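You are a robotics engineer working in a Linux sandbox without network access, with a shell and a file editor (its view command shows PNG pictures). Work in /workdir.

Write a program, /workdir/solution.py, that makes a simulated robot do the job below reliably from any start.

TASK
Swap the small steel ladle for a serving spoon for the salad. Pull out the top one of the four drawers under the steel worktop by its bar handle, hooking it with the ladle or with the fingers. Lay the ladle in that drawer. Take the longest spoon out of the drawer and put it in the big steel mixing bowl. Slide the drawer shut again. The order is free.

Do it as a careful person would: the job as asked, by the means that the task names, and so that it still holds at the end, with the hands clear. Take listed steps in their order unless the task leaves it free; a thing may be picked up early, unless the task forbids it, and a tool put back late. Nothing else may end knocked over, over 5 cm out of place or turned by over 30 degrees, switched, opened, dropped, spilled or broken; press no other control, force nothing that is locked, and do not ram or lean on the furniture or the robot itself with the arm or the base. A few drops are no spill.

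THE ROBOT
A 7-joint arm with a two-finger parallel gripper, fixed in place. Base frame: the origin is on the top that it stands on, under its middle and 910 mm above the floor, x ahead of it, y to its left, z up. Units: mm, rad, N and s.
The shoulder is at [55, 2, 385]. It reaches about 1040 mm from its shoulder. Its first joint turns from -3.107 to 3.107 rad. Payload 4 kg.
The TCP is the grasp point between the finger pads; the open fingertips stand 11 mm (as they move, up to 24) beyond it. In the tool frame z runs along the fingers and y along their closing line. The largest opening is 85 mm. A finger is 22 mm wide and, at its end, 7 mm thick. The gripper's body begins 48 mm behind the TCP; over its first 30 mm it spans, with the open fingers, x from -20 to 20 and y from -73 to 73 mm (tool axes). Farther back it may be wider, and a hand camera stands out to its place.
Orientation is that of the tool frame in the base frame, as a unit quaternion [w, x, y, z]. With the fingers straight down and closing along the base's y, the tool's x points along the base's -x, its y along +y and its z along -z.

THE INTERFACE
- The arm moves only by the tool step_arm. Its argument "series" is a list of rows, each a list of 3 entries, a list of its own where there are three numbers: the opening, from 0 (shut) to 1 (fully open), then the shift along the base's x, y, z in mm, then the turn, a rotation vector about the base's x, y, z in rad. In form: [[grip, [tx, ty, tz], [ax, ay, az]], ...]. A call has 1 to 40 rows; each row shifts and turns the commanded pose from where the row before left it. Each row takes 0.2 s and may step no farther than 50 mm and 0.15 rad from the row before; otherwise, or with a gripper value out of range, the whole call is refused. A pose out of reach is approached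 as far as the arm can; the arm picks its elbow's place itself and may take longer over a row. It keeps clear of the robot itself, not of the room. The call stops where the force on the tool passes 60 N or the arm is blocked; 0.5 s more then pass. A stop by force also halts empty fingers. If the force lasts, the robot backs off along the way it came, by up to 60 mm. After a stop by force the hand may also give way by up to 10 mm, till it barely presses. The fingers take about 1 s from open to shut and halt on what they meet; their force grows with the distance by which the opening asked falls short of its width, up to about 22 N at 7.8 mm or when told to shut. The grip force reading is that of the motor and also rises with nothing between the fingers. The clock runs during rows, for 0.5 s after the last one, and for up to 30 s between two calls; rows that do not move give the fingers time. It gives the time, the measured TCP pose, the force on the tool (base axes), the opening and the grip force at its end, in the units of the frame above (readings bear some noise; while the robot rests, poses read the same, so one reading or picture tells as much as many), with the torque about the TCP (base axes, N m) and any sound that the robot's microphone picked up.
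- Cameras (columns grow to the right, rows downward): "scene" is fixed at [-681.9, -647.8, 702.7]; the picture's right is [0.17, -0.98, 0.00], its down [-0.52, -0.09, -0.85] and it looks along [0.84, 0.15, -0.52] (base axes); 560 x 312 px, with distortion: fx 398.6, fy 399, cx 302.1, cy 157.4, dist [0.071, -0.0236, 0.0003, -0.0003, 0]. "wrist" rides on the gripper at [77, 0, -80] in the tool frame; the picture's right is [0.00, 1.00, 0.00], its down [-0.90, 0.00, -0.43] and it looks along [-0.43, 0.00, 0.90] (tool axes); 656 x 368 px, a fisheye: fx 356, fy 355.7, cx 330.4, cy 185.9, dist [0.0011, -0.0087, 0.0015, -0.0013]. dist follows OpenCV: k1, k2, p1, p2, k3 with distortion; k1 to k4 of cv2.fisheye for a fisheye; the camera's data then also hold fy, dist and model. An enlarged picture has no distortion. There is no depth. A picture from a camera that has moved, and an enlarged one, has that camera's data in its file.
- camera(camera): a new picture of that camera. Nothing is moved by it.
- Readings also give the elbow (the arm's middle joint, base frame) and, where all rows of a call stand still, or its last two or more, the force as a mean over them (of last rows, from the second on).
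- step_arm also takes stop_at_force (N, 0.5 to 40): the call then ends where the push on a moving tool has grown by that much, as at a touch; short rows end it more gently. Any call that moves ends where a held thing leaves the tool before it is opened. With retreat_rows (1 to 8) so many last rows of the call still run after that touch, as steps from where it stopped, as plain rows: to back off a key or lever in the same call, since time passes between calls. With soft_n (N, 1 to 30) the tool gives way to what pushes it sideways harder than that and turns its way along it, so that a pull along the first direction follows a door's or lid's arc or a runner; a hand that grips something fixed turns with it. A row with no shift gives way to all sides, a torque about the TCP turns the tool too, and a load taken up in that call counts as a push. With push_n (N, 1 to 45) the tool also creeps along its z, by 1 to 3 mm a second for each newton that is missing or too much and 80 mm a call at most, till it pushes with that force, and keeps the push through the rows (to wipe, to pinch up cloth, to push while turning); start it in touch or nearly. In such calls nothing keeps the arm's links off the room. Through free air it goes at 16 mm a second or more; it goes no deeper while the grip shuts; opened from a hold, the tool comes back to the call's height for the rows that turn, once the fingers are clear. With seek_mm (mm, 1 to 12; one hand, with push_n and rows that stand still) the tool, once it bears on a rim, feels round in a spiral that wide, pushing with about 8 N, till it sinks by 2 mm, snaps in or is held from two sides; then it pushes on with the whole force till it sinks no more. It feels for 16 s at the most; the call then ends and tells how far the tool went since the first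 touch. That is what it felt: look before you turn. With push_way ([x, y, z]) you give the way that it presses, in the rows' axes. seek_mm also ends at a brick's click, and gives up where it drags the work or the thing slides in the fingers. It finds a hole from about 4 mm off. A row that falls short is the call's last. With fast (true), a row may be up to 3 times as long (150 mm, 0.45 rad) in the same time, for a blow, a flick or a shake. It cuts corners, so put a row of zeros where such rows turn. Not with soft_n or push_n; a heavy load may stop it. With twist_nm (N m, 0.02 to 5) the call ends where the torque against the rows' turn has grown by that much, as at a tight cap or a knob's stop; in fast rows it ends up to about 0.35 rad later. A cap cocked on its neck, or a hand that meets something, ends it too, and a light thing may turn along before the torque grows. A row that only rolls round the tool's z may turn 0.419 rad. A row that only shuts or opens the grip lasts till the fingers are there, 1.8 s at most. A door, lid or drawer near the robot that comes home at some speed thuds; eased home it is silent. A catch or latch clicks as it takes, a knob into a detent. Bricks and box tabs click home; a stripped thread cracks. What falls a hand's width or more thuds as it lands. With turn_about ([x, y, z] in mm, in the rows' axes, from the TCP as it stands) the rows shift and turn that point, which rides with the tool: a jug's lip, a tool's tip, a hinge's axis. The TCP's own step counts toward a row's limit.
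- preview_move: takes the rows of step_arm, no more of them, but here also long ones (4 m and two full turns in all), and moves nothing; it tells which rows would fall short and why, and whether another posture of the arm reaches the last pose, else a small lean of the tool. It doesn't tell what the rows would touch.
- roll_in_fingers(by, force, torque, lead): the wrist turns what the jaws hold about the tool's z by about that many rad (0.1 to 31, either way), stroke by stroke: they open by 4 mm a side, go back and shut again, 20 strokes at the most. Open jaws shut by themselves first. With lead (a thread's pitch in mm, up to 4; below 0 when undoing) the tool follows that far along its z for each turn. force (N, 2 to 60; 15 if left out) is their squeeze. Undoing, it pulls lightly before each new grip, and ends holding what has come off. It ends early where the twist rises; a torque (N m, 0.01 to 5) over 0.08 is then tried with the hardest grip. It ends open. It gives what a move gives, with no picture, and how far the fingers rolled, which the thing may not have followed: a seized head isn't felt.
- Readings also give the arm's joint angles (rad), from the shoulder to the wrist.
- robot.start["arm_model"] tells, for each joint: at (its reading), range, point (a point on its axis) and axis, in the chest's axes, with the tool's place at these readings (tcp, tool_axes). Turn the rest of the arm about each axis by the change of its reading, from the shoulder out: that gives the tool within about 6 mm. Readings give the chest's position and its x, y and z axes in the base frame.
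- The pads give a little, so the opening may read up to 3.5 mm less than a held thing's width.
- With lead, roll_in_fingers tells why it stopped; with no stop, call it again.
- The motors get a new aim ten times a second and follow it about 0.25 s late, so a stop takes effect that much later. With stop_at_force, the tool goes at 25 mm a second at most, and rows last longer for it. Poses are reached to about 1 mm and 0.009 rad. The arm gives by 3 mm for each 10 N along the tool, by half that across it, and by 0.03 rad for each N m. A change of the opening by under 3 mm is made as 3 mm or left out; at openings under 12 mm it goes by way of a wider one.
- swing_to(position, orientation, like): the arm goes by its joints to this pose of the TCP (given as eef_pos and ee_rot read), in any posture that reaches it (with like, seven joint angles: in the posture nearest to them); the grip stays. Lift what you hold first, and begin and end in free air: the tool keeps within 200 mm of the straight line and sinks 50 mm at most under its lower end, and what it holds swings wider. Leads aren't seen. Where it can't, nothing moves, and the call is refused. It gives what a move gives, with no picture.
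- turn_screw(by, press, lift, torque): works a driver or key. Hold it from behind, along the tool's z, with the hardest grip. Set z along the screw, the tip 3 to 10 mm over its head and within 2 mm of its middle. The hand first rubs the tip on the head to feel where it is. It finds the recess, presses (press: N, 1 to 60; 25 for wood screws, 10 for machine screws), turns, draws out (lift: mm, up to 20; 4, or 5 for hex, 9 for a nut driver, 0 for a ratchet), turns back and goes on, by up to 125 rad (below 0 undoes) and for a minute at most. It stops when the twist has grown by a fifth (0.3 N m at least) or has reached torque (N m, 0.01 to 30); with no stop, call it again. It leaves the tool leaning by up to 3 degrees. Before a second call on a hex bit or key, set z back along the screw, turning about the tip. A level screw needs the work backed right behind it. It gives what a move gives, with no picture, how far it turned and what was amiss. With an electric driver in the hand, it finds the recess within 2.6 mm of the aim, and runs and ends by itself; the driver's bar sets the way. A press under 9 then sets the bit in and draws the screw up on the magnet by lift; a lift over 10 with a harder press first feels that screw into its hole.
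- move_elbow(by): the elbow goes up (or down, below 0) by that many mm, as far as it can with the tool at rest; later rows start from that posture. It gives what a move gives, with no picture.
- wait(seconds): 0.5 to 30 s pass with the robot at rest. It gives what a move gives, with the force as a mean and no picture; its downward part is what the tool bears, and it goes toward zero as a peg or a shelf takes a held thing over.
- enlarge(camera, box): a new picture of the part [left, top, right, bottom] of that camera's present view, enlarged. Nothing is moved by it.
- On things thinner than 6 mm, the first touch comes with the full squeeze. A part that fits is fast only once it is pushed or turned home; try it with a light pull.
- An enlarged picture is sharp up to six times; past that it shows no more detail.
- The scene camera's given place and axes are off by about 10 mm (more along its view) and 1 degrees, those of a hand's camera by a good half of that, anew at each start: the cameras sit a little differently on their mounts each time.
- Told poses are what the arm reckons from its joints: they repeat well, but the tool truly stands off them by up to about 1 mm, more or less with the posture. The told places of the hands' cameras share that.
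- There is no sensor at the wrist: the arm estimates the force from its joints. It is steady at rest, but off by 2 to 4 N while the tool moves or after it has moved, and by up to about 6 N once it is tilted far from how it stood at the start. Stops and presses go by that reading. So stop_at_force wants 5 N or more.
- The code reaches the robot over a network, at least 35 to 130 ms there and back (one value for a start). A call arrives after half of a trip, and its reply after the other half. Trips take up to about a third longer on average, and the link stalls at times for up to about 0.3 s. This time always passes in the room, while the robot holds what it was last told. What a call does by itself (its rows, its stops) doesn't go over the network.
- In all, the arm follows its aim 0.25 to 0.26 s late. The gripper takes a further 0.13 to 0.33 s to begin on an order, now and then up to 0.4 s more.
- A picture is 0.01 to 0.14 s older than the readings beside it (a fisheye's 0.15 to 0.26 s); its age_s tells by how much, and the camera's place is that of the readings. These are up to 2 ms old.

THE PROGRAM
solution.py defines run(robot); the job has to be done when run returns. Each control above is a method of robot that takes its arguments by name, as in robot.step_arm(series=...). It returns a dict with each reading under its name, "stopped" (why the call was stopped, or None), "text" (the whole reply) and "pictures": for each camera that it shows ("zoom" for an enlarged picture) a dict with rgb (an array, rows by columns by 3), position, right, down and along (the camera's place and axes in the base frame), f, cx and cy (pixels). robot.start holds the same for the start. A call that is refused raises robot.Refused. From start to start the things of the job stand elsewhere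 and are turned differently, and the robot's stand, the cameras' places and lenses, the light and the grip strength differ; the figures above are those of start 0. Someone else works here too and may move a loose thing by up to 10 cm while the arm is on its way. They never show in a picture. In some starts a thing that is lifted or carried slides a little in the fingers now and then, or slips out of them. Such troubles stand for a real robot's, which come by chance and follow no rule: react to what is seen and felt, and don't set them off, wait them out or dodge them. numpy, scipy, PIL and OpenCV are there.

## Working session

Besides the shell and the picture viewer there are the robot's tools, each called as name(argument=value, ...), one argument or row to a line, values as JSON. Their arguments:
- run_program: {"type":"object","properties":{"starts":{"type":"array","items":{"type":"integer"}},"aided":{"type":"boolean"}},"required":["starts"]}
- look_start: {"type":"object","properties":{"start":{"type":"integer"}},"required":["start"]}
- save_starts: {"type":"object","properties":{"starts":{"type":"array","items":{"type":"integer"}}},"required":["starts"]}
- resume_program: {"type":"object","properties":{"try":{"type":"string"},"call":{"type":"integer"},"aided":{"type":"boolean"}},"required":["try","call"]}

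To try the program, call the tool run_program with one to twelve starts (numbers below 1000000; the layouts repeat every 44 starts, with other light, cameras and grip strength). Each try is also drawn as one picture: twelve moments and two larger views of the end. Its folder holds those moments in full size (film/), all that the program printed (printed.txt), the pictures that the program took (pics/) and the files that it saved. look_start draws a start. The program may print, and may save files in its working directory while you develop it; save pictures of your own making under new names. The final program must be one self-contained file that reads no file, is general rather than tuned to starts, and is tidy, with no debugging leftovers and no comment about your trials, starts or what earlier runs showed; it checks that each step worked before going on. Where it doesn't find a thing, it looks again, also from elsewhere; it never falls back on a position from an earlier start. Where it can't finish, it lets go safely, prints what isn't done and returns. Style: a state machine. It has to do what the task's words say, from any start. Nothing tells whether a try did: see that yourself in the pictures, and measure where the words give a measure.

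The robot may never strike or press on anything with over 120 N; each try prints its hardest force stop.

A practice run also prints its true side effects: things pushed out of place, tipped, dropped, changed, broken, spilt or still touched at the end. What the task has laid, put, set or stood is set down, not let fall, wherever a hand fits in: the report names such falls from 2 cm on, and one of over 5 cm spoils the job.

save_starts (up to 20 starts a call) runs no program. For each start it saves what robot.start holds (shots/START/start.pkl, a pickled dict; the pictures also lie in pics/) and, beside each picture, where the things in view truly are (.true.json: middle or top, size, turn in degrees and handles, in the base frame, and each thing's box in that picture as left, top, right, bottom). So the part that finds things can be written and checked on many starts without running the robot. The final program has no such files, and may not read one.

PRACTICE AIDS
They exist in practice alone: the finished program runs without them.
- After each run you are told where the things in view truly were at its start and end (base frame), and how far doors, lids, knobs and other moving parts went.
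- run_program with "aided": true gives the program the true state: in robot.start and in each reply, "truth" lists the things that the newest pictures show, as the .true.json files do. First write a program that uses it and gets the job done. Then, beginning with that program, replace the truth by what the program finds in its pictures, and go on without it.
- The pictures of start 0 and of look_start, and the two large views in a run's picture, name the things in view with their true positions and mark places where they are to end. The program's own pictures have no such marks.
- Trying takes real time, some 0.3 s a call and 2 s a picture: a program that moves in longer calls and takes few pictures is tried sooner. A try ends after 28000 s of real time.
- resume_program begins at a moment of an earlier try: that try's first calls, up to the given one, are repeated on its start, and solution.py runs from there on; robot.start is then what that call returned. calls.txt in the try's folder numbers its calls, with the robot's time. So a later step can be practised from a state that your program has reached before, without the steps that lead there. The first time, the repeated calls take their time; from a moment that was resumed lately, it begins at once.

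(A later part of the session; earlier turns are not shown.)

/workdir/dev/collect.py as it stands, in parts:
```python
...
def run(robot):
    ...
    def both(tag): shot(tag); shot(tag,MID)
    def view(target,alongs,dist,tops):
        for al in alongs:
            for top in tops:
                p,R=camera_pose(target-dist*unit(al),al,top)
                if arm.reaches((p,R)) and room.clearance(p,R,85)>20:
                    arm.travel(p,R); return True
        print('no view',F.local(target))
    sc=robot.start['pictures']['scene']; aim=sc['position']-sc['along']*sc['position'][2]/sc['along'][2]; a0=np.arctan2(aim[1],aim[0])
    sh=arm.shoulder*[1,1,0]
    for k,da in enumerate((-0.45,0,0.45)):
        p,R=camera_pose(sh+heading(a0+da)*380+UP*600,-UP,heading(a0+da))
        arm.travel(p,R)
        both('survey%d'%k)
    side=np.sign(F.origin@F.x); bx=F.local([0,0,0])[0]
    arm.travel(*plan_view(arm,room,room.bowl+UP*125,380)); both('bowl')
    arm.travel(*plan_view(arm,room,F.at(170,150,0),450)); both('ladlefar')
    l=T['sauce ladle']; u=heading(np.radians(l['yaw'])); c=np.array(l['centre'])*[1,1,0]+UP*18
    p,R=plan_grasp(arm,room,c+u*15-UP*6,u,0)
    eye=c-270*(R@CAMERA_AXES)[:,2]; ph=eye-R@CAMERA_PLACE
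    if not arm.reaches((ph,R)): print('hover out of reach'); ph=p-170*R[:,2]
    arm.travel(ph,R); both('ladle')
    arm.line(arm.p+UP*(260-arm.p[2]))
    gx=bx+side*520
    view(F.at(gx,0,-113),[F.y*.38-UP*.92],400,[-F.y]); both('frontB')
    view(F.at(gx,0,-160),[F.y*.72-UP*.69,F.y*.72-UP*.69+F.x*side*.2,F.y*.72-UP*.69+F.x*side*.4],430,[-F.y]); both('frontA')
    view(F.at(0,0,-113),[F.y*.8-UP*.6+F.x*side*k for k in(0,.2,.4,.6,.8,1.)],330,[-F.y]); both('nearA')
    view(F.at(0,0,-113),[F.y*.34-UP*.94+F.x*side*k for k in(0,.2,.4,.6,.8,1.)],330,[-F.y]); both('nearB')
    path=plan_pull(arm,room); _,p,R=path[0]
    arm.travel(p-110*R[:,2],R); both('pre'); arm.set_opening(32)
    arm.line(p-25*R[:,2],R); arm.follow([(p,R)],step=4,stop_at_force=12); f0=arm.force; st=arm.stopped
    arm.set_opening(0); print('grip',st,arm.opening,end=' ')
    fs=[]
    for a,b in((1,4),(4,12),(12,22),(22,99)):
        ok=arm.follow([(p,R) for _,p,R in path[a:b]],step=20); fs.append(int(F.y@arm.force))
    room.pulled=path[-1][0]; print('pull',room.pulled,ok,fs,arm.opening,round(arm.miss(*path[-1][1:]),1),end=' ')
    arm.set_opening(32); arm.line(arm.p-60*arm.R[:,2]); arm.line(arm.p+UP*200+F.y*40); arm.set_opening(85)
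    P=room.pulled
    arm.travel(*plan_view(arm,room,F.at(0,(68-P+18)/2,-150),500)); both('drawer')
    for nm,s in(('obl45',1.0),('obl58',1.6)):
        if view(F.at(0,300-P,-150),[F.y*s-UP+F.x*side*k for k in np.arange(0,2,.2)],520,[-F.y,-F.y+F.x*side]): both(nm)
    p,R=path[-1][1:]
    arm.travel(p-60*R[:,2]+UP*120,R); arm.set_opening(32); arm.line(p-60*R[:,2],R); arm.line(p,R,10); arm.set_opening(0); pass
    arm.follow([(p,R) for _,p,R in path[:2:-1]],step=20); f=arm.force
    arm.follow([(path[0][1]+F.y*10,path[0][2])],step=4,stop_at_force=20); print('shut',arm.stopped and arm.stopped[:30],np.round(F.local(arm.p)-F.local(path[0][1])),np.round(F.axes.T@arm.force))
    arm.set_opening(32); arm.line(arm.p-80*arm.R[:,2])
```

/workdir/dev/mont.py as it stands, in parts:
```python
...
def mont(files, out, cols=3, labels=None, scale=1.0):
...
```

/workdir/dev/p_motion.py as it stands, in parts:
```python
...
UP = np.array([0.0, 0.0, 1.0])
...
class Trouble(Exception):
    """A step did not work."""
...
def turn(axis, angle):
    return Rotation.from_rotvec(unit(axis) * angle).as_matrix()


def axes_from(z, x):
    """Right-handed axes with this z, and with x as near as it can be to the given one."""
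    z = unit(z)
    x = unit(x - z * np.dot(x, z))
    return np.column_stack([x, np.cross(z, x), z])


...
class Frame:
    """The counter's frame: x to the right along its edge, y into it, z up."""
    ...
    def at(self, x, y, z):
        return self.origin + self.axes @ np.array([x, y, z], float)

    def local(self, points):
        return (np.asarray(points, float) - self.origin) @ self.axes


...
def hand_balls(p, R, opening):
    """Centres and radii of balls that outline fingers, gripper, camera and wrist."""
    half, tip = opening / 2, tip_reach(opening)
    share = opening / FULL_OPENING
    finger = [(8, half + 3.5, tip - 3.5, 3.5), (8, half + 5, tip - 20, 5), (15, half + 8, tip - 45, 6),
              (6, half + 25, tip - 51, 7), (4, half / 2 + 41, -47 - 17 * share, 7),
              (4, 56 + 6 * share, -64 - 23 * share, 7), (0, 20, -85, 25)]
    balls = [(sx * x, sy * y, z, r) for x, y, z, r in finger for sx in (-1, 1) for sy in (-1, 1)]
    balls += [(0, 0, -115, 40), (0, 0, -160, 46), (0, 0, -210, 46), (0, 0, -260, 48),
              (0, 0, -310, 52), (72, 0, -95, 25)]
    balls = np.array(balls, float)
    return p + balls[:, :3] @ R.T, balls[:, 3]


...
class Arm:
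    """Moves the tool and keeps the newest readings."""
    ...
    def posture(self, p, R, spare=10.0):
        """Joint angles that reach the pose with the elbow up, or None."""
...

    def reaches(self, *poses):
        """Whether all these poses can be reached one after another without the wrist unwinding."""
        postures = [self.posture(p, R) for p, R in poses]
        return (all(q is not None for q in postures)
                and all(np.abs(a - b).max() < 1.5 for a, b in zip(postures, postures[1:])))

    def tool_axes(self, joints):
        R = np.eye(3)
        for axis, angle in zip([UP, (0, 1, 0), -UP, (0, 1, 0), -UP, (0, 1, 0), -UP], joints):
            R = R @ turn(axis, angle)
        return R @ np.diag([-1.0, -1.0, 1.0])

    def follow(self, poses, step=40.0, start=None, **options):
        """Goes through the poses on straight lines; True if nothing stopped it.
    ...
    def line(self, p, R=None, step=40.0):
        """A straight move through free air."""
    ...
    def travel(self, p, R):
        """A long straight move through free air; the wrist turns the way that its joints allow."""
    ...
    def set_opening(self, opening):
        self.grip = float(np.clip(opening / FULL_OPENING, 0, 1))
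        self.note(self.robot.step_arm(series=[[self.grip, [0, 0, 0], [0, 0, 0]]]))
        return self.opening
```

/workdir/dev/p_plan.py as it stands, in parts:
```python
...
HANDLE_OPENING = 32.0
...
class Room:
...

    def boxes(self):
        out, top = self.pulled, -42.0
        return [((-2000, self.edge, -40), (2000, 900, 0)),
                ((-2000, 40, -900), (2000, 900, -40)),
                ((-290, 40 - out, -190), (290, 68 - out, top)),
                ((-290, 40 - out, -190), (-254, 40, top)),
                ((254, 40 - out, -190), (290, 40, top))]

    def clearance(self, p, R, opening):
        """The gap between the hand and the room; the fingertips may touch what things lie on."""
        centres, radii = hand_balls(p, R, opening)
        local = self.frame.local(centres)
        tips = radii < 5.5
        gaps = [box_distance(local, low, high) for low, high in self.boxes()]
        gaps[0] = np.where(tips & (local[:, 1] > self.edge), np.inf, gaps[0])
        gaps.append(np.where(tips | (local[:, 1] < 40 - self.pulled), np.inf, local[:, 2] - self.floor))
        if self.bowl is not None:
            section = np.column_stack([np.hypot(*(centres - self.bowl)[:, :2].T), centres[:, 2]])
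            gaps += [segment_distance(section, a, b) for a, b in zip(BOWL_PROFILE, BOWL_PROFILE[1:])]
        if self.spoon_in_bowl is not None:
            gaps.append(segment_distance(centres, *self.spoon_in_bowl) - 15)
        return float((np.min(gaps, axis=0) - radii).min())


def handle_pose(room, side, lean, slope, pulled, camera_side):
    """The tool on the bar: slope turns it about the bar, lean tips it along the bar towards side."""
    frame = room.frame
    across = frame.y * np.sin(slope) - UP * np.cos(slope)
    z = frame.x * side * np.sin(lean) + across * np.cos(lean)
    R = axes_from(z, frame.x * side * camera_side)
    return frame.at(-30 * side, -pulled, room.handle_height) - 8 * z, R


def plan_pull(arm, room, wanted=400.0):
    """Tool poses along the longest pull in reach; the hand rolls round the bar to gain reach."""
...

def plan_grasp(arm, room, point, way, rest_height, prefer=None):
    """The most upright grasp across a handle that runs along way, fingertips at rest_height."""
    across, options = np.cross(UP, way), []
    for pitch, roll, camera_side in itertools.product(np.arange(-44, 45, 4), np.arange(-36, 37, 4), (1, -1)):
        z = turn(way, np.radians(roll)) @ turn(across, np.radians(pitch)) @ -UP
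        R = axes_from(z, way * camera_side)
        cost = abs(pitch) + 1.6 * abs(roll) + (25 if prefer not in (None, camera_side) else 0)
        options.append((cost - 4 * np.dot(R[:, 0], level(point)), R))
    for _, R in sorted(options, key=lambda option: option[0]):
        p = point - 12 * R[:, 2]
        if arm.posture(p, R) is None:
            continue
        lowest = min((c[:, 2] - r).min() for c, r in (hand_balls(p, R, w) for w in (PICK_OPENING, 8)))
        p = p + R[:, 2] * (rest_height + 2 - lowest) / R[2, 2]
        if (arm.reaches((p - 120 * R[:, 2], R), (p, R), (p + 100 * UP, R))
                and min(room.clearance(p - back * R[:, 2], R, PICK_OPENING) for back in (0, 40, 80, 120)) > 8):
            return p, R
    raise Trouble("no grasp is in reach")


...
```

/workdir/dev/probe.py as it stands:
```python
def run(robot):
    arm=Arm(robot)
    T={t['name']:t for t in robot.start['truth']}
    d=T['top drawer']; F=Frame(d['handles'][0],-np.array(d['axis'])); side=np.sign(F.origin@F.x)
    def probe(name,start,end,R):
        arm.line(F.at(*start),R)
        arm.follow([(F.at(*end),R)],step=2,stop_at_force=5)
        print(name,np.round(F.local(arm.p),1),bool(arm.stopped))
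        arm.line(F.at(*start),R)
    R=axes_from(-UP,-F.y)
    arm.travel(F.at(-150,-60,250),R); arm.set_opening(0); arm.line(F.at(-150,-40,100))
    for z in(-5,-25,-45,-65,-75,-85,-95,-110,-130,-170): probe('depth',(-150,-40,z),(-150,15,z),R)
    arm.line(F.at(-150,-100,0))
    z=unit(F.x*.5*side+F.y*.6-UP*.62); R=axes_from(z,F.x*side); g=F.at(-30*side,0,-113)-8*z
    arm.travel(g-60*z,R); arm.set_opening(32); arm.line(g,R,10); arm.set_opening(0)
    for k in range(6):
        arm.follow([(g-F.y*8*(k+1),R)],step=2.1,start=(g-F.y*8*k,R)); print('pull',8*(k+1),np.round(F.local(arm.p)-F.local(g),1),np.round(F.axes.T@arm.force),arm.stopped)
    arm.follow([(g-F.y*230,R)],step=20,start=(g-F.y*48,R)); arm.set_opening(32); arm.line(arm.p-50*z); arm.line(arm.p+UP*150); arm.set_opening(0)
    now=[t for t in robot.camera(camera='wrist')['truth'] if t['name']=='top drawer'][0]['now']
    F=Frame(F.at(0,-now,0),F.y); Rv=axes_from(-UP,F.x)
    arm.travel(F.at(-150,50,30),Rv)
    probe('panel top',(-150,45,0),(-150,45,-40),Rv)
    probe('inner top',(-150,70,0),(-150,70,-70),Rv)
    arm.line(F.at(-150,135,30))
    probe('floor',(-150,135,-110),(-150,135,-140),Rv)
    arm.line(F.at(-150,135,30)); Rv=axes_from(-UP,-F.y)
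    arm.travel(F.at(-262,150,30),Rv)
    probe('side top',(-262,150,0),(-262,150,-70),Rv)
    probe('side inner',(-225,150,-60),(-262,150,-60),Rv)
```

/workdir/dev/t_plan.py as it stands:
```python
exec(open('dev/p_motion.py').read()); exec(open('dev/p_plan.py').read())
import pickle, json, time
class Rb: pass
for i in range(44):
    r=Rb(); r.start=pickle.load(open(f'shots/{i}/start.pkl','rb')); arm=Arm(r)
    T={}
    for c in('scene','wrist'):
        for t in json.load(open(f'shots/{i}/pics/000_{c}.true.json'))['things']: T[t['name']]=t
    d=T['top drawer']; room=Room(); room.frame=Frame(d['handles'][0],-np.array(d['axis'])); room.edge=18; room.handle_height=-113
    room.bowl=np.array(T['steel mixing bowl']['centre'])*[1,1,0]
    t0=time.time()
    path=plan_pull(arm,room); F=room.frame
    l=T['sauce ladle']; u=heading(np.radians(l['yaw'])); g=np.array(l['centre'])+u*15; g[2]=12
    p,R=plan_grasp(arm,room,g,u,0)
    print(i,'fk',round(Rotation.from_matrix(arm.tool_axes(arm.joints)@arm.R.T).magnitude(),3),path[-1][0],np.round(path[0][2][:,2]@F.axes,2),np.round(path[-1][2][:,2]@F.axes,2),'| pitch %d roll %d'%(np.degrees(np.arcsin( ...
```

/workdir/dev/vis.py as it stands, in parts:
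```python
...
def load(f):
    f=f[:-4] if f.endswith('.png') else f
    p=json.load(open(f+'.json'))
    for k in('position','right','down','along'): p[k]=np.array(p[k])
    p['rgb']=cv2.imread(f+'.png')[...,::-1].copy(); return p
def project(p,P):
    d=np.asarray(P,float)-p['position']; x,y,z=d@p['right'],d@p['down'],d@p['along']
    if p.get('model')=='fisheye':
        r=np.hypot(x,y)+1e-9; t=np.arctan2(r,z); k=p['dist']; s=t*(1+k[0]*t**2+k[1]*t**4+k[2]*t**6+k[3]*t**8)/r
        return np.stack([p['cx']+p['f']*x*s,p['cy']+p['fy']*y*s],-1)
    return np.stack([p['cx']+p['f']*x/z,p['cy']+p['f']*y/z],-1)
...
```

```bash
cd /workdir && python3 - <<'E'
s=open('dev/probe.py').read()
s=s.replace("stop_at_force=5","stop_at_force=10").replace("for z in(-5,-25,-45,-65,-75,-85,-95,-110,-130,-170): probe('depth',(-150,-40,z),(-150,15,z),R)","for z in(-65,-78,-85,-95,-105,-120,-140): probe('depth',(-150,-45,z),(-150,15,z),R)").replace("F.at(-150,-40,100)","F.at(-150,-45,100)")
a=s.index("    arm.travel(F.at(-150,50,30),Rv)")
s=s[:a].replace("    for k in range(6):\n        arm.follow([(g-F.y*8*(k+1),R)],step=2.1,start=(g-F.y*8*k,R)); print('pull',8*(k+1),np.round(F.local(arm.p)-F.local(g),1),np.round(F.axes.T@arm.force),arm.stopped)\n","    arm.follow([(g-F.y*48,R)],step=4)\n")+'''    Rv=axes_from(-UP,-F.y+F.x*.01)
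    arm.travel(F.at(210,150,30),axes_from(-UP+F.x*.8,F.x))
    print(arm.p)
    def hook(lean,slope,pulled,gap=0):
        z=F.x*side*np.sin(lean)+(F.y*np.sin(slope)-UP*np.cos(slope))*np.cos(lean); R=axes_from(z,-F.y)
        return F.at(-50*side,-pulled,-113)-R[:,0]*(17+gap)-10*z,R
    p,R=hook(.35,.3,0,4); arm.travel(p-110*R[:,2],R); arm.line(p-35*R[:,2],R); print(arm.follow([(p,R)],step=4,stop_at_force=10),arm.force)
    last=(p,R)
    for sl,pu in((.3,30),(.2,50),(.1,70),(.05,90),(0,110),(-.05,130),(-.1,150),(-.15,170)):
        new=hook(.35,sl,pu); arm.follow([new],step=10,start=last); last=new
        print(sl,pu,np.round(F.axes.T@(arm.p-new[0]),1),np.round(F.axes.T@arm.force),[t for t in robot.camera(camera='wrist')['truth'] if t['name']=='top drawer'][0]['now']-now,arm.joints[3])
'''
s=s.replace("    arm.travel(F.at(210,150,30),axes_from(-UP+F.x*.8,F.x))\n    print(arm.p)\n","")
open('dev/probe.py','w').write(s)
E
cat dev/p_motion.py dev/p_plan.py dev/probe.py dev/spy.py > solution.py
```

```text
(no output)
```

run_program(
  starts=[25],
  aided=true,
)

```text
start 25: the program ran to its end; ended at 85 s after 56 calls; force stops 1, the hardest at 70 N; side effects: drawers drawer4 is still touched; picture: runs/013_start25/film.png
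truly, at the start (base frame, mm): top drawer middle [650.0, 127.0, -131.0], slid to 0.0 (shut 0.0, open 475.0); sauce ladle middle [864.0, -55.0, 30.0], turned 173.0 degrees; steel mixing bowl middle [309.0, 130.0, 63.0], turned -177.0 degrees
truly, at the end (base frame, mm): top drawer middle [650.0, -279.0, -131.0], slid to 405.2 (shut 0.0, open 475.0); sauce ladle middle [864.0, -55.0, 30.0], turned 173.0 degrees; top drawer inside top [650.0, -212.0, -150.0], turned 0.0 degrees; serving spoon middle [696.0, -230.0, -139.0], turned 90.0 degrees; steel mixing bowl middle [309.0, 130.0, 63.0], turned -177.0 degrees; soup spoon middle [568.0, -229.0, -140.0], turned 92.0 degrees; fork middle [504.0, -221.0, -139.0], turned 90.0 degrees; soup spoon middle [632.0, -220.0, -140.0], turned 88.0 degrees; fork middle [440.0, -229.0, -139.0], turned 88.0 degrees; honey dipper middle [760.0, -224.0, -138.0], turned 92.0 degrees
truly, parts that move: top drawer slides from 0 (shut) to 475 (open) mm: 0 at the start, 0 to 405.3 on the way, 405.2 at the end; second drawer slides from 0 (shut) to 475 (open) mm: 0 at the start, 0 to 0 on the way, 0 at the end; third drawer slides from 0 (shut) to 475 (open) mm: 0 at the start, 0 to 0 on the way, 0 at the end
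depth [-149.9   -0.5  -64.3] True
depth [-151.2   -0.8  -78.5] True
depth [-150.2  -34.8  -85.1] True
depth [-149.7  -34.4  -95.8] True
depth [-149.3  -34.4 -105.4] True
depth [-150.4  -34.8 -120. ] True
depth [-150.2  -34.  -140.3] True
True [-0.1  2.5  0.9]
0.3 30 [-0.2  2.2  1.3] [-2.  4.  7.] 27.80000000000001 0.988
0.2 50 [0.1 2.  0.6] [0. 5. 4.] 48.19999999999999 1.044
0.1 70 [-1.1  0.8 -0.5] [-0.  5.  3.] 69.5 1.086
0.05 90 [-0.8  0.7 -0.3] [-2.  5.  2.] 89.5 1.059
0 110 [-0.5  1.1 -0.8] [-0.  5.  2.] 109.19999999999999 1.038
-0.05 130 [-1.1  2.2 -0.5] [1. 5. 1.] 127.69999999999999 0.974
-0.1 150 [-4.6  5.  -0.8] [-2. 10.  6.] 144.7 0.897
-0.15 170 [-9.6 -7.8  0.7] [-2. -4.  4.] 179.5 0.703
```

```bash
cd /workdir && cat > dev/probe.py <<'E'
def run(robot):
    arm=Arm(robot)
    T={t['name']:t for t in robot.start['truth']}
    d=T['top drawer']; F=Frame(d['handles'][0],-np.array(d['axis']))
    arm.travel(F.at(-170,-100,250),axes_from(-UP,-F.y)); arm.set_opening(0)
    for ang,zs in((0,(-81,-150,-165,-200)),(20,(-118,)),(45,(-118,)),(70,(-118,)),(90,(-30,-45,-60,-118,-150)),(135,(-118,)),(160,(-118,)),(180,(-45,-60,-70,-80,-118,-150,-190))):
        R=axes_from(-UP,turn(UP,np.radians(ang))@-F.y); out=[]
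        arm.line(F.at(-170,-110,zs[0]),R)
        for z in zs:
            y0=-55 if ang<90 else -62 if ang==90 else -105
            arm.line(F.at(-170,y0,z),R)
            arm.follow([(F.at(-170,15,z),R)],step=3,stop_at_force=10)
            out.append((z,round(18-F.local(arm.p)[1])))
            arm.line(F.at(-170,y0,z),R)
        arm.line(F.at(-170,-110,z),R)
        print(ang,out)
E
cat dev/p_motion.py dev/p_plan.py dev/probe.py dev/spy.py > solution.py
```

```text
(no output)
```

run_program(
  starts=[25],
  aided=true,
)

```text
start 25: the program ran to its end; ended at 161 s after 81 calls; force stops 0; side effects: none; picture: runs/014_start25/film.png
truly, at the start (base frame, mm): top drawer middle [650.0, 127.0, -131.0], slid to 0.0 (shut 0.0, open 475.0); sauce ladle middle [864.0, -55.0, 30.0], turned 173.0 degrees; steel mixing bowl middle [309.0, 130.0, 63.0], turned -177.0 degrees
truly, at the end (base frame, mm): top drawer middle [650.0, 127.0, -131.0], slid to -0.0 (shut 0.0, open 475.0); sauce ladle middle [864.0, -55.0, 30.0], turned 173.0 degrees; steel mixing bowl middle [309.0, 130.0, 63.0], turned -177.0 degrees; second drawer middle [650.0, 127.0, -275.0], slid to 0.0 (shut 0.0, open 475.0)
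truly, parts that move: top drawer slides from 0 (shut) to 475 (open) mm: 0 at the start, 0 to 0 on the way, -0 at the end; second drawer slides from 0 (shut) to 475 (open) mm: 0 at the start, 0 to 0 on the way, 0 at the end; third drawer slides from 0 (shut) to 475 (open) mm: 0 at the start, 0 to 0 on the way, 0 at the end
0 [(-81, 19), (-150, 53), (-165, 36), (-200, 44)]
20 [(-118, 54)]
45 [(-118, 48)]
70 [(-118, 42)]
90 [(-30, 35), (-45, 47), (-60, 59), (-118, 43), (-150, 40)]
135 [(-118, 75)]
160 [(-118, 93)]
180 [(-45, 17), (-60, 18), (-70, 19), (-80, 19), (-118, 96), (-150, 78), (-190, 76)]
```

```bash
cd /workdir && python3 - <<'E'
import sys; sys.path.insert(0,'dev')
from vis import *; from mont import mont
import pickle
best=[]
for i in list(range(48))+[88,89,90,91,132,133,134,135]:
    p=load(f'shots/{i}/pics/000_scene')
    T={t['name']:t for t in json.load(open(f'shots/{i}/pics/000_scene.true.json'))['things']}
    if 'top drawer' not in T: continue
    d=T['top drawer']; Y=-np.array(d['axis']); X=np.cross(Y,[0,0,1]); O=np.array(d['handles'][0])*[1,1,0]
    P=np.array([O+X*x+Y*745+[0,0,z] for x in(-600,-300,0,300) for z in(300,400,500,600,700)])
    uv=project(p,P); ok=(uv[:,0]>0)&(uv[:,0]<560)&(uv[:,1]>0)&(uv[:,1]<312)
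    im=p['rgb'][...,::-1].copy()
    for q,w in zip(uv[ok],P[ok]): cv2.putText(im,str(int(w[2])),(int(q[0]),int(q[1])),0,.35,(0,0,255),1)
    best.append((-P[ok,2].sum(),i,im))
best.sort(key=lambda b:b[0])
mont([b[2] for b in best[:4]],'dev/m.png',2,[b[1] for b in best[:4]])
E
```

```text
(no output)
```

View /workdir/dev/m.png

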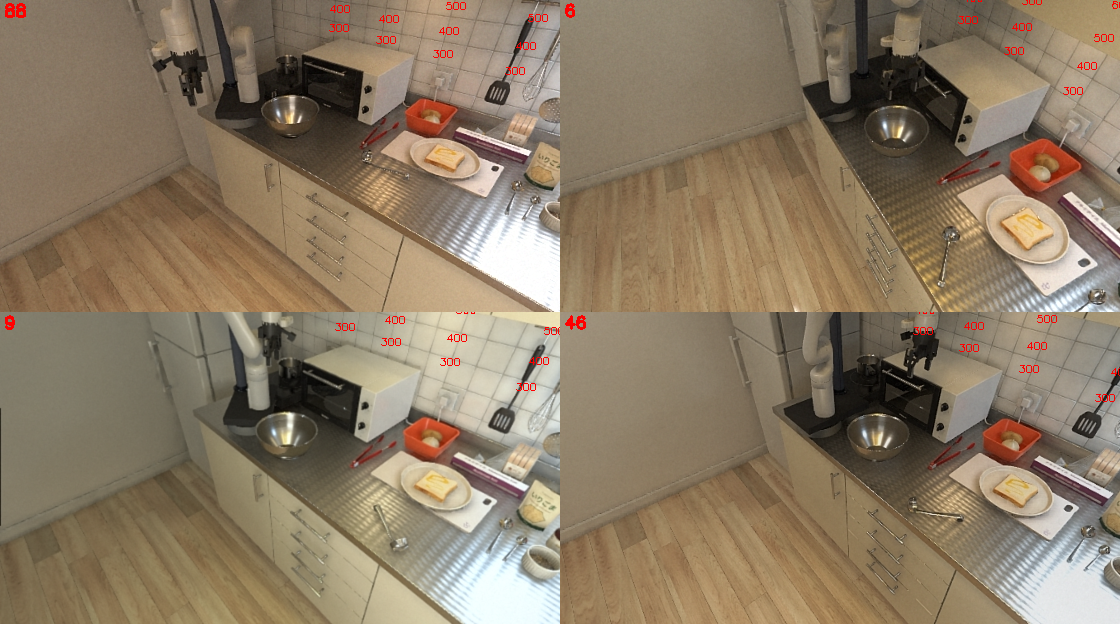

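```bash
cd /workdir && python3 - <<'E'
s=open('dev/p_motion.py').read()
a=s.index("    finger = [(8, half"); b=s.index("    balls = np.array(balls, float)")
s=s[:a]+'''    mirrored = [(7.5, half + 3.5, tip - 3.5, 3.5), (7, half + 5, tip - 20, 5), (13, half + 8, tip - 45, 6),
                (6, half + 25, tip - 51, 7), (4, half / 2 + 41, -47 - 17 * share, 7),
                (4, 56 + 6 * share, -64 - 23 * share, 7), (0, 20, -65, 19)]
    balls = [(sx * x, sy * y, z, r) for x, y, z, r in mirrored for sx in (-1, 1) for sy in (-1, 1)]
    balls += [(36 * np.cos(a), 36 * np.sin(a), -87, 6) for a in np.arange(12) * np.pi / 6]
    balls += [(x, y, z, 7) for x in (-46, 89) for y in (-10, 10) for z in (-88, -110)]
    balls += [(65, 0, z, 15) for z in (-96, -130, -175)]
    balls += [(0, 0, z, r) for z, r in ((-122, 42), (-165, 44), (-210, 46), (-260, 48), (-310, 52))]
'''+s[b:]
open('dev/p_motion.py','w').write(s)
s=open('dev/p_plan.py').read()
a=s.index("    def boxes(self):"); b=s.index("    def clearance(")
s=s[:a]+'''    def boxes(self):
        """Worktop, cabinet, and the drawer's front, inner front and sides."""
        out = self.pulled
        return [((-2000, self.edge, -40), (2000, 900, 0)),
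                ((-2000, 40, -900), (2000, 900, -40)),
                ((-290, 40 - out, -190), (290, 59, -43) - np.array([0, out, 0])),
                ((-270, 40 - out, -190), (270, 74 - out, -73)),
                ((-270, 40 - out, -190), (-254, 40, -73)),
                ((254, 40 - out, -190), (270, 40, -73))]

'''+s[b:]
a=s.index("def handle_pose("); b=s.index("def plan_grasp(")
s=s[:a]+'''class HandleMoves:
    """Tool poses at the drawer's bar. slope turns the tool about the bar, lean tips it along the bar."""

    def __init__(self, arm, room):
        self.arm, self.room = arm, room
        self.side = np.sign(np.dot(room.frame.origin - arm.shoulder, room.frame.x))

    def way(self, lean, slope):
        frame = self.room.frame
        return frame.x * self.side * np.sin(lean) + (frame.y * np.sin(slope) - UP * np.cos(slope)) * np.cos(lean)

    def bar(self, offset, pulled):
        return self.room.frame.at(-offset * self.side, -pulled, self.room.handle_height)

    def pinch(self, lean, slope, pulled):
        """The bar between the pads, the upper finger behind it."""
        z = self.way(lean, slope)
        return self.bar(25, pulled) - 8 * z, axes_from(z, self.room.frame.x * self.side)

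    def hook(self, slope, pulled, gap=0.0):
        """The shut fingers between the bar and the drawer's front."""
        R = axes_from(self.way(0.35, slope), -self.room.frame.y)
        return self.bar(50, pulled) - (17 + gap) * R[:, 0] - 9 * R[:, 2], R

    def push(self, lean, slope, pulled, gap=0.0):
        """The shut fingers against the bar's outer side."""
        R = axes_from(self.way(lean, slope), -self.room.frame.y)
        return self.bar(60, pulled) + (17 + gap) * R[:, 0] - 6 * R[:, 2], R

    def pinch_angles(self, pulled):
        """The most upright pinch that clears the worktop and stays in reach up to pulled."""
        for lean, slope in itertools.product(np.radians(np.arange(25, 56, 5)), np.radians(np.arange(40, 76, 2.5))):
            p, R = self.pinch(lean, slope, self.room.pulled)
            if (self.room.clearance(p, R, HANDLE_OPENING) > 6
                    and self.arm.reaches((p - 100 * R[:, 2], R), (p, R), self.pinch(lean, slope, pulled))):
                return lean, slope
        raise Trouble("the drawer's handle is out of reach")

    def push_lean(self, pulled):
        for lean in np.radians([20, 30, 40, 45]):
            p, R = self.push(lean, 0.0, pulled, gap=9)
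            if self.arm.reaches((p, R), (p + 100 * UP, R), spare=4):
                return lean
        return None

    def longest_pull(self):
        """How far the drawer can be drawn out and still be pushed back."""
        return next(pulled for pulled in np.arange(440.0, -1, -5)
                    if pulled == 0 or self.arm.reaches(self.hook(0.04, pulled), spare=4) and self.push_lean(pulled))


'''+s[b:]
open('dev/p_plan.py','w').write(s)
s=open('dev/p_motion.py').read()
s=s.replace("def reaches(self, *poses):","def reaches(self, *poses, spare=10.0):").replace("postures = [self.posture(p, R) for p, R in poses]","postures = [self.posture(p, R, spare) for p, R in poses]")
open('dev/p_motion.py','w').write(s)
s=open('dev/t_plan.py').read()
s=s.replace("path=plan_pull(arm,room);","H=HandleMoves(arm,room); ang=H.pinch_angles(120); P=H.longest_pull();").replace("'fk',round(Rotation.from_matrix(arm.tool_axes(arm.joints)@arm.R.T).magnitude(),3),path[-1][0],np.round(path[0][2][:,2]@F.axes,2),np.round(path[-1][2][:,2]@F.axes,2),","np.degrees(ang).round(),P,round(np.degrees(H.push_lean(P))),round(room.clearance(*H.push(H.push_lean(P),.4,0),0)),")
open('dev/t_plan.py','w').write(s)
s=open('dev/collect.py').read()
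s=s.replace("(-0.45,0,0.45)","(-0.3,0,0.3)").replace("*380+UP*600","*400+UP*530")
a=s.index("    path=plan_pull"); b=s.index("    P=room.pulled")
s=s[:a]+'''    H=HandleMoves(arm,room); ang=H.pinch_angles(120); p,R=H.pinch(*ang,0)
    arm.travel(p-100*R[:,2],R); both('pre'); arm.set_opening(32)
    arm.line(p-25*R[:,2],R); arm.follow([(p,R)],step=4,stop_at_force=12); st=arm.stopped
    arm.set_opening(0); print('grip',st,arm.opening,end=' ')
    a=H.pinch(*ang,50); arm.follow([a],step=3); arm.follow([H.pinch(*ang,120)],step=12,start=a)
    now=-F.y@(arm.p-p); print('now',round(now),arm.stopped,end=' ')
    arm.set_opening(32); arm.line(arm.p-60*arm.R[:,2]); arm.line(arm.p+UP*40); arm.set_opening(0)
    p,R=H.hook(.3,now,4); arm.travel(p-80*R[:,2],R); arm.line(p-30*R[:,2],R); arm.follow([(p,R)],step=5,stop_at_force=10); print('hook',arm.stopped,end=' ')
    P=H.longest_pull(); arm.follow([H.hook(.3,now+15),H.hook(.04,now+120),H.hook(.04,P)],step=14); print(P,arm.stopped,np.round(F.axes.T@(arm.p-H.hook(.04,P)[0])),end=' ')
    room.pulled=P
    arm.line(arm.p+F.y*2); arm.line(arm.p-110*arm.R[:,2]); arm.line(arm.p+UP*100+F.y*40); arm.set_opening(85)
'''+s[b:]
a=s.index("    p,R=path[-1][1:]")
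s=s[:a]+'''    lean=H.push_lean(P); p,R=H.push(lean,0,P,9)
    arm.travel(p+UP*200+F.y*30,R); arm.set_opening(0); arm.line(p+UP*60,R); arm.follow([(p,R)],step=8,stop_at_force=10); print('down',arm.stopped,end=' ')
    a=H.push(lean,.4,25); arm.follow([H.push(lean,0,P-15),H.push(lean,.4,140),a],step=14)
    arm.follow([H.push(lean,.4,-25)],step=4,stop_at_force=25,start=a); print('shut',bool(arm.stopped),np.round(F.axes.T@(arm.p-H.push(lean,.4,0)[0])),'click' in robot.wait(seconds=.5)['text'])
    arm.line(arm.p-F.y*50)
'''
s=s.replace("if view(F.at(0,300-P,-150)","if view(F.at(0,330-P,-150)").replace("(('obl45',1.0),('obl58',1.6))","(('obl30',.58),('obl45',1.0))")
open('dev/collect.py','w').write(s)
E
python3 dev/t_plan.py | cut -d'|' -f1 | paste - - - -; cat dev/p_motion.py dev/p_plan.py dev/collect.py dev/spy.py > solution.py
```

```text
0 [25. 40.] 385.0 30 15 	1 [25. 40.] 440.0 20 18 	2 [25. 40.] 440.0 20 18 	3 [25. 40.] 390.0 30 15 
4 [30. 40.] 340.0 30 15 	5 [25. 40.] 400.0 30 15 	6 [25. 40.] 440.0 30 15 	7 [25. 40.] 440.0 20 18 
8 [25. 40.] 400.0 30 15 	9 [25. 40.] 375.0 40 11 	10 [25. 40.] 440.0 30 15 	11 [25. 40.] 440.0 30 15 
12 [25. 40.] 440.0 20 18 	13 [25. 40.] 440.0 30 15 	14 [25. 40.] 440.0 20 18 	15 [25. 40.] 440.0 20 18 
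16 [25. 40.] 420.0 30 15 	17 [25. 40.] 440.0 30 15 	18 [30. 40.] 340.0 30 15 	19 [25. 40.] 440.0 30 15 
20 [25. 40.] 390.0 30 15 	21 [25. 40.] 440.0 20 18 	22 [25. 40.] 375.0 30 15 	23 [25. 40.] 370.0 30 15 
24 [25. 40.] 385.0 30 15 	25 [25. 40.] 440.0 30 15 	26 [25. 40.] 440.0 30 15 	27 [25. 40.] 385.0 30 15 
28 [25. 40.] 440.0 30 15 	29 [25. 40.] 440.0 30 15 	30 [25. 40.] 440.0 20 18 	31 [25. 40.] 440.0 20 18 
32 [30. 40.] 340.0 30 15 	33 [25. 40.] 440.0 20 18 	34 [25. 40.] 385.0 30 15 	35 [25. 40.] 440.0 20 18 
36 [25. 40.] 440.0 30 15 	37 [30. 40.] 345.0 30 15 	38 [25. 40.] 370.0 30 15 	39 [25. 40.] 440.0 20 18 
40 [25. 40.] 440.0 30 15 	41 [25. 40.] 440.0 20 18 	42 [25. 40.] 440.0 20 18 	43 [25. 40.] 440.0 20 18 
```

run_program(
  starts=[4,24],
  aided=true,
)

```text
start 4: the program ran to its end; ended at 97 s after 71 calls; force stops 0; side effects: none; picture: runs/015_start4/film.png
truly, at the start (base frame, mm): top drawer middle [585.0, -405.0, -131.0], slid to 0.0 (shut 0.0, open 475.0); sauce ladle middle [639.0, -664.0, 30.0], turned 148.0 degrees; steel mixing bowl middle [431.0, -375.0, 63.0], turned -45.0 degrees
truly, at the end (base frame, mm): top drawer middle [585.0, -405.0, -131.0], slid to 0.0 (shut 0.0, open 475.0); sauce ladle middle [639.0, -664.0, 30.0], turned 148.0 degrees; serving spoon middle [655.0, -399.0, -139.0], turned 45.0 degrees; steel mixing bowl middle [431.0, -375.0, 63.0], turned -45.0 degrees; second drawer middle [585.0, -405.0, -275.0], slid to 0.0 (shut 0.0, open 475.0); soup spoon middle [564.0, -310.0, -140.0], turned 47.0 degrees; fork middle [526.0, -258.0, -139.0], turned 45.0 degrees; soup spoon middle [615.0, -349.0, -140.0], turned 43.0 degrees; fork middle [475.0, -218.0, -139.0], turned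 43.0 degrees; honey dipper middle [707.0, -439.0, -138.0], turned 47.0 degrees; third drawer middle [585.0, -405.0, -418.0], slid to 0.0 (shut 0.0, open 475.0)
truly, parts that move: top drawer slides from 0 (shut) to 475 (open) mm: 0 at the start, 0 to 337.7 on the way, 0 at the end; toaster oven temperature dial turns from 0 (shut) to 270 (open) degrees: 0 at the start, 0 to 0 on the way, 0 at the end; toaster oven door turns from 0 (shut) to 88 (open) degrees: -0 at the start, -0 to -0 on the way, -0 at the end; toaster oven timer dial turns from 0 (shut) to 270 (open) degrees: 0 at the start, 0 to 0 on the way, 0 at the end; second drawer slides from 0 (shut) to 475 (open) mm: 0 at the start, 0 to 0 on the way, 0 at the end; third drawer slides from 0 (shut) to 475 (open) mm: 0 at the start, 0 to 0 on the way, 0 at the end
grip None 11.6 now 116 None hook None 340.0 None [ 0.  2. -0.] down None shut False [-1. -2.  0.] False

start 24: the program ran to its end; ended at 100 s after 71 calls; force stops 0; side effects: none; picture: runs/015_start24/film.png
truly, at the start (base frame, mm): top drawer middle [549.0, 370.0, -131.0], slid to 0.0 (shut 0.0, open 475.0); sauce ladle middle [419.0, 303.0, 30.0], turned 46.0 degrees; steel mixing bowl middle [594.0, 588.0, 63.0], turned -48.0 degrees
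truly, at the end (base frame, mm): top drawer middle [549.0, 370.0, -131.0], slid to -0.0 (shut 0.0, open 475.0); sauce ladle middle [419.0, 303.0, 30.0], turned 46.0 degrees; serving spoon middle [680.0, 274.0, -139.0], turned -125.0 degrees; steel mixing bowl middle [594.0, 588.0, 63.0], turned -48.0 degrees; soup spoon middle [511.0, 344.0, -140.0], turned -47.0 degrees; soup spoon middle [550.0, 394.0, -140.0], turned -43.0 degrees; honey dipper middle [422.0, 251.0, -138.0], turned -43.0 degrees; second drawer middle [549.0, 370.0, -275.0], slid to 0.0 (shut 0.0, open 475.0); fork middle [602.0, 433.0, -139.0], turned -45.0 degrees; fork middle [642.0, 484.0, -139.0], turned -47.0 degrees; third drawer middle [549.0, 370.0, -418.0], slid to 0.0 (shut 0.0, open 475.0)
truly, parts that move: top drawer slides from 0 (shut) to 475 (open) mm: 0 at the start, 0 to 383.9 on the way, -0 at the end; toaster oven temperature dial turns from 0 (shut) to 270 (open) degrees: 0 at the start, 0 to 0 on the way, 0 at the end; toaster oven timer dial turns from 0 (shut) to 270 (open) degrees: 0 at the start, 0 to 0 on the way, 0 at the end; second drawer slides from 0 (shut) to 475 (open) mm: 0 at the start, 0 to 0 on the way, 0 at the end; third drawer slides from 0 (shut) to 475 (open) mm: 0 at the start, 0 to 0 on the way, 0 at the end
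grip None 11.6 now 115 None hook None 385.0 None [-1.  2.  1.] down None shut True [ 0. -2.  1.] False
```

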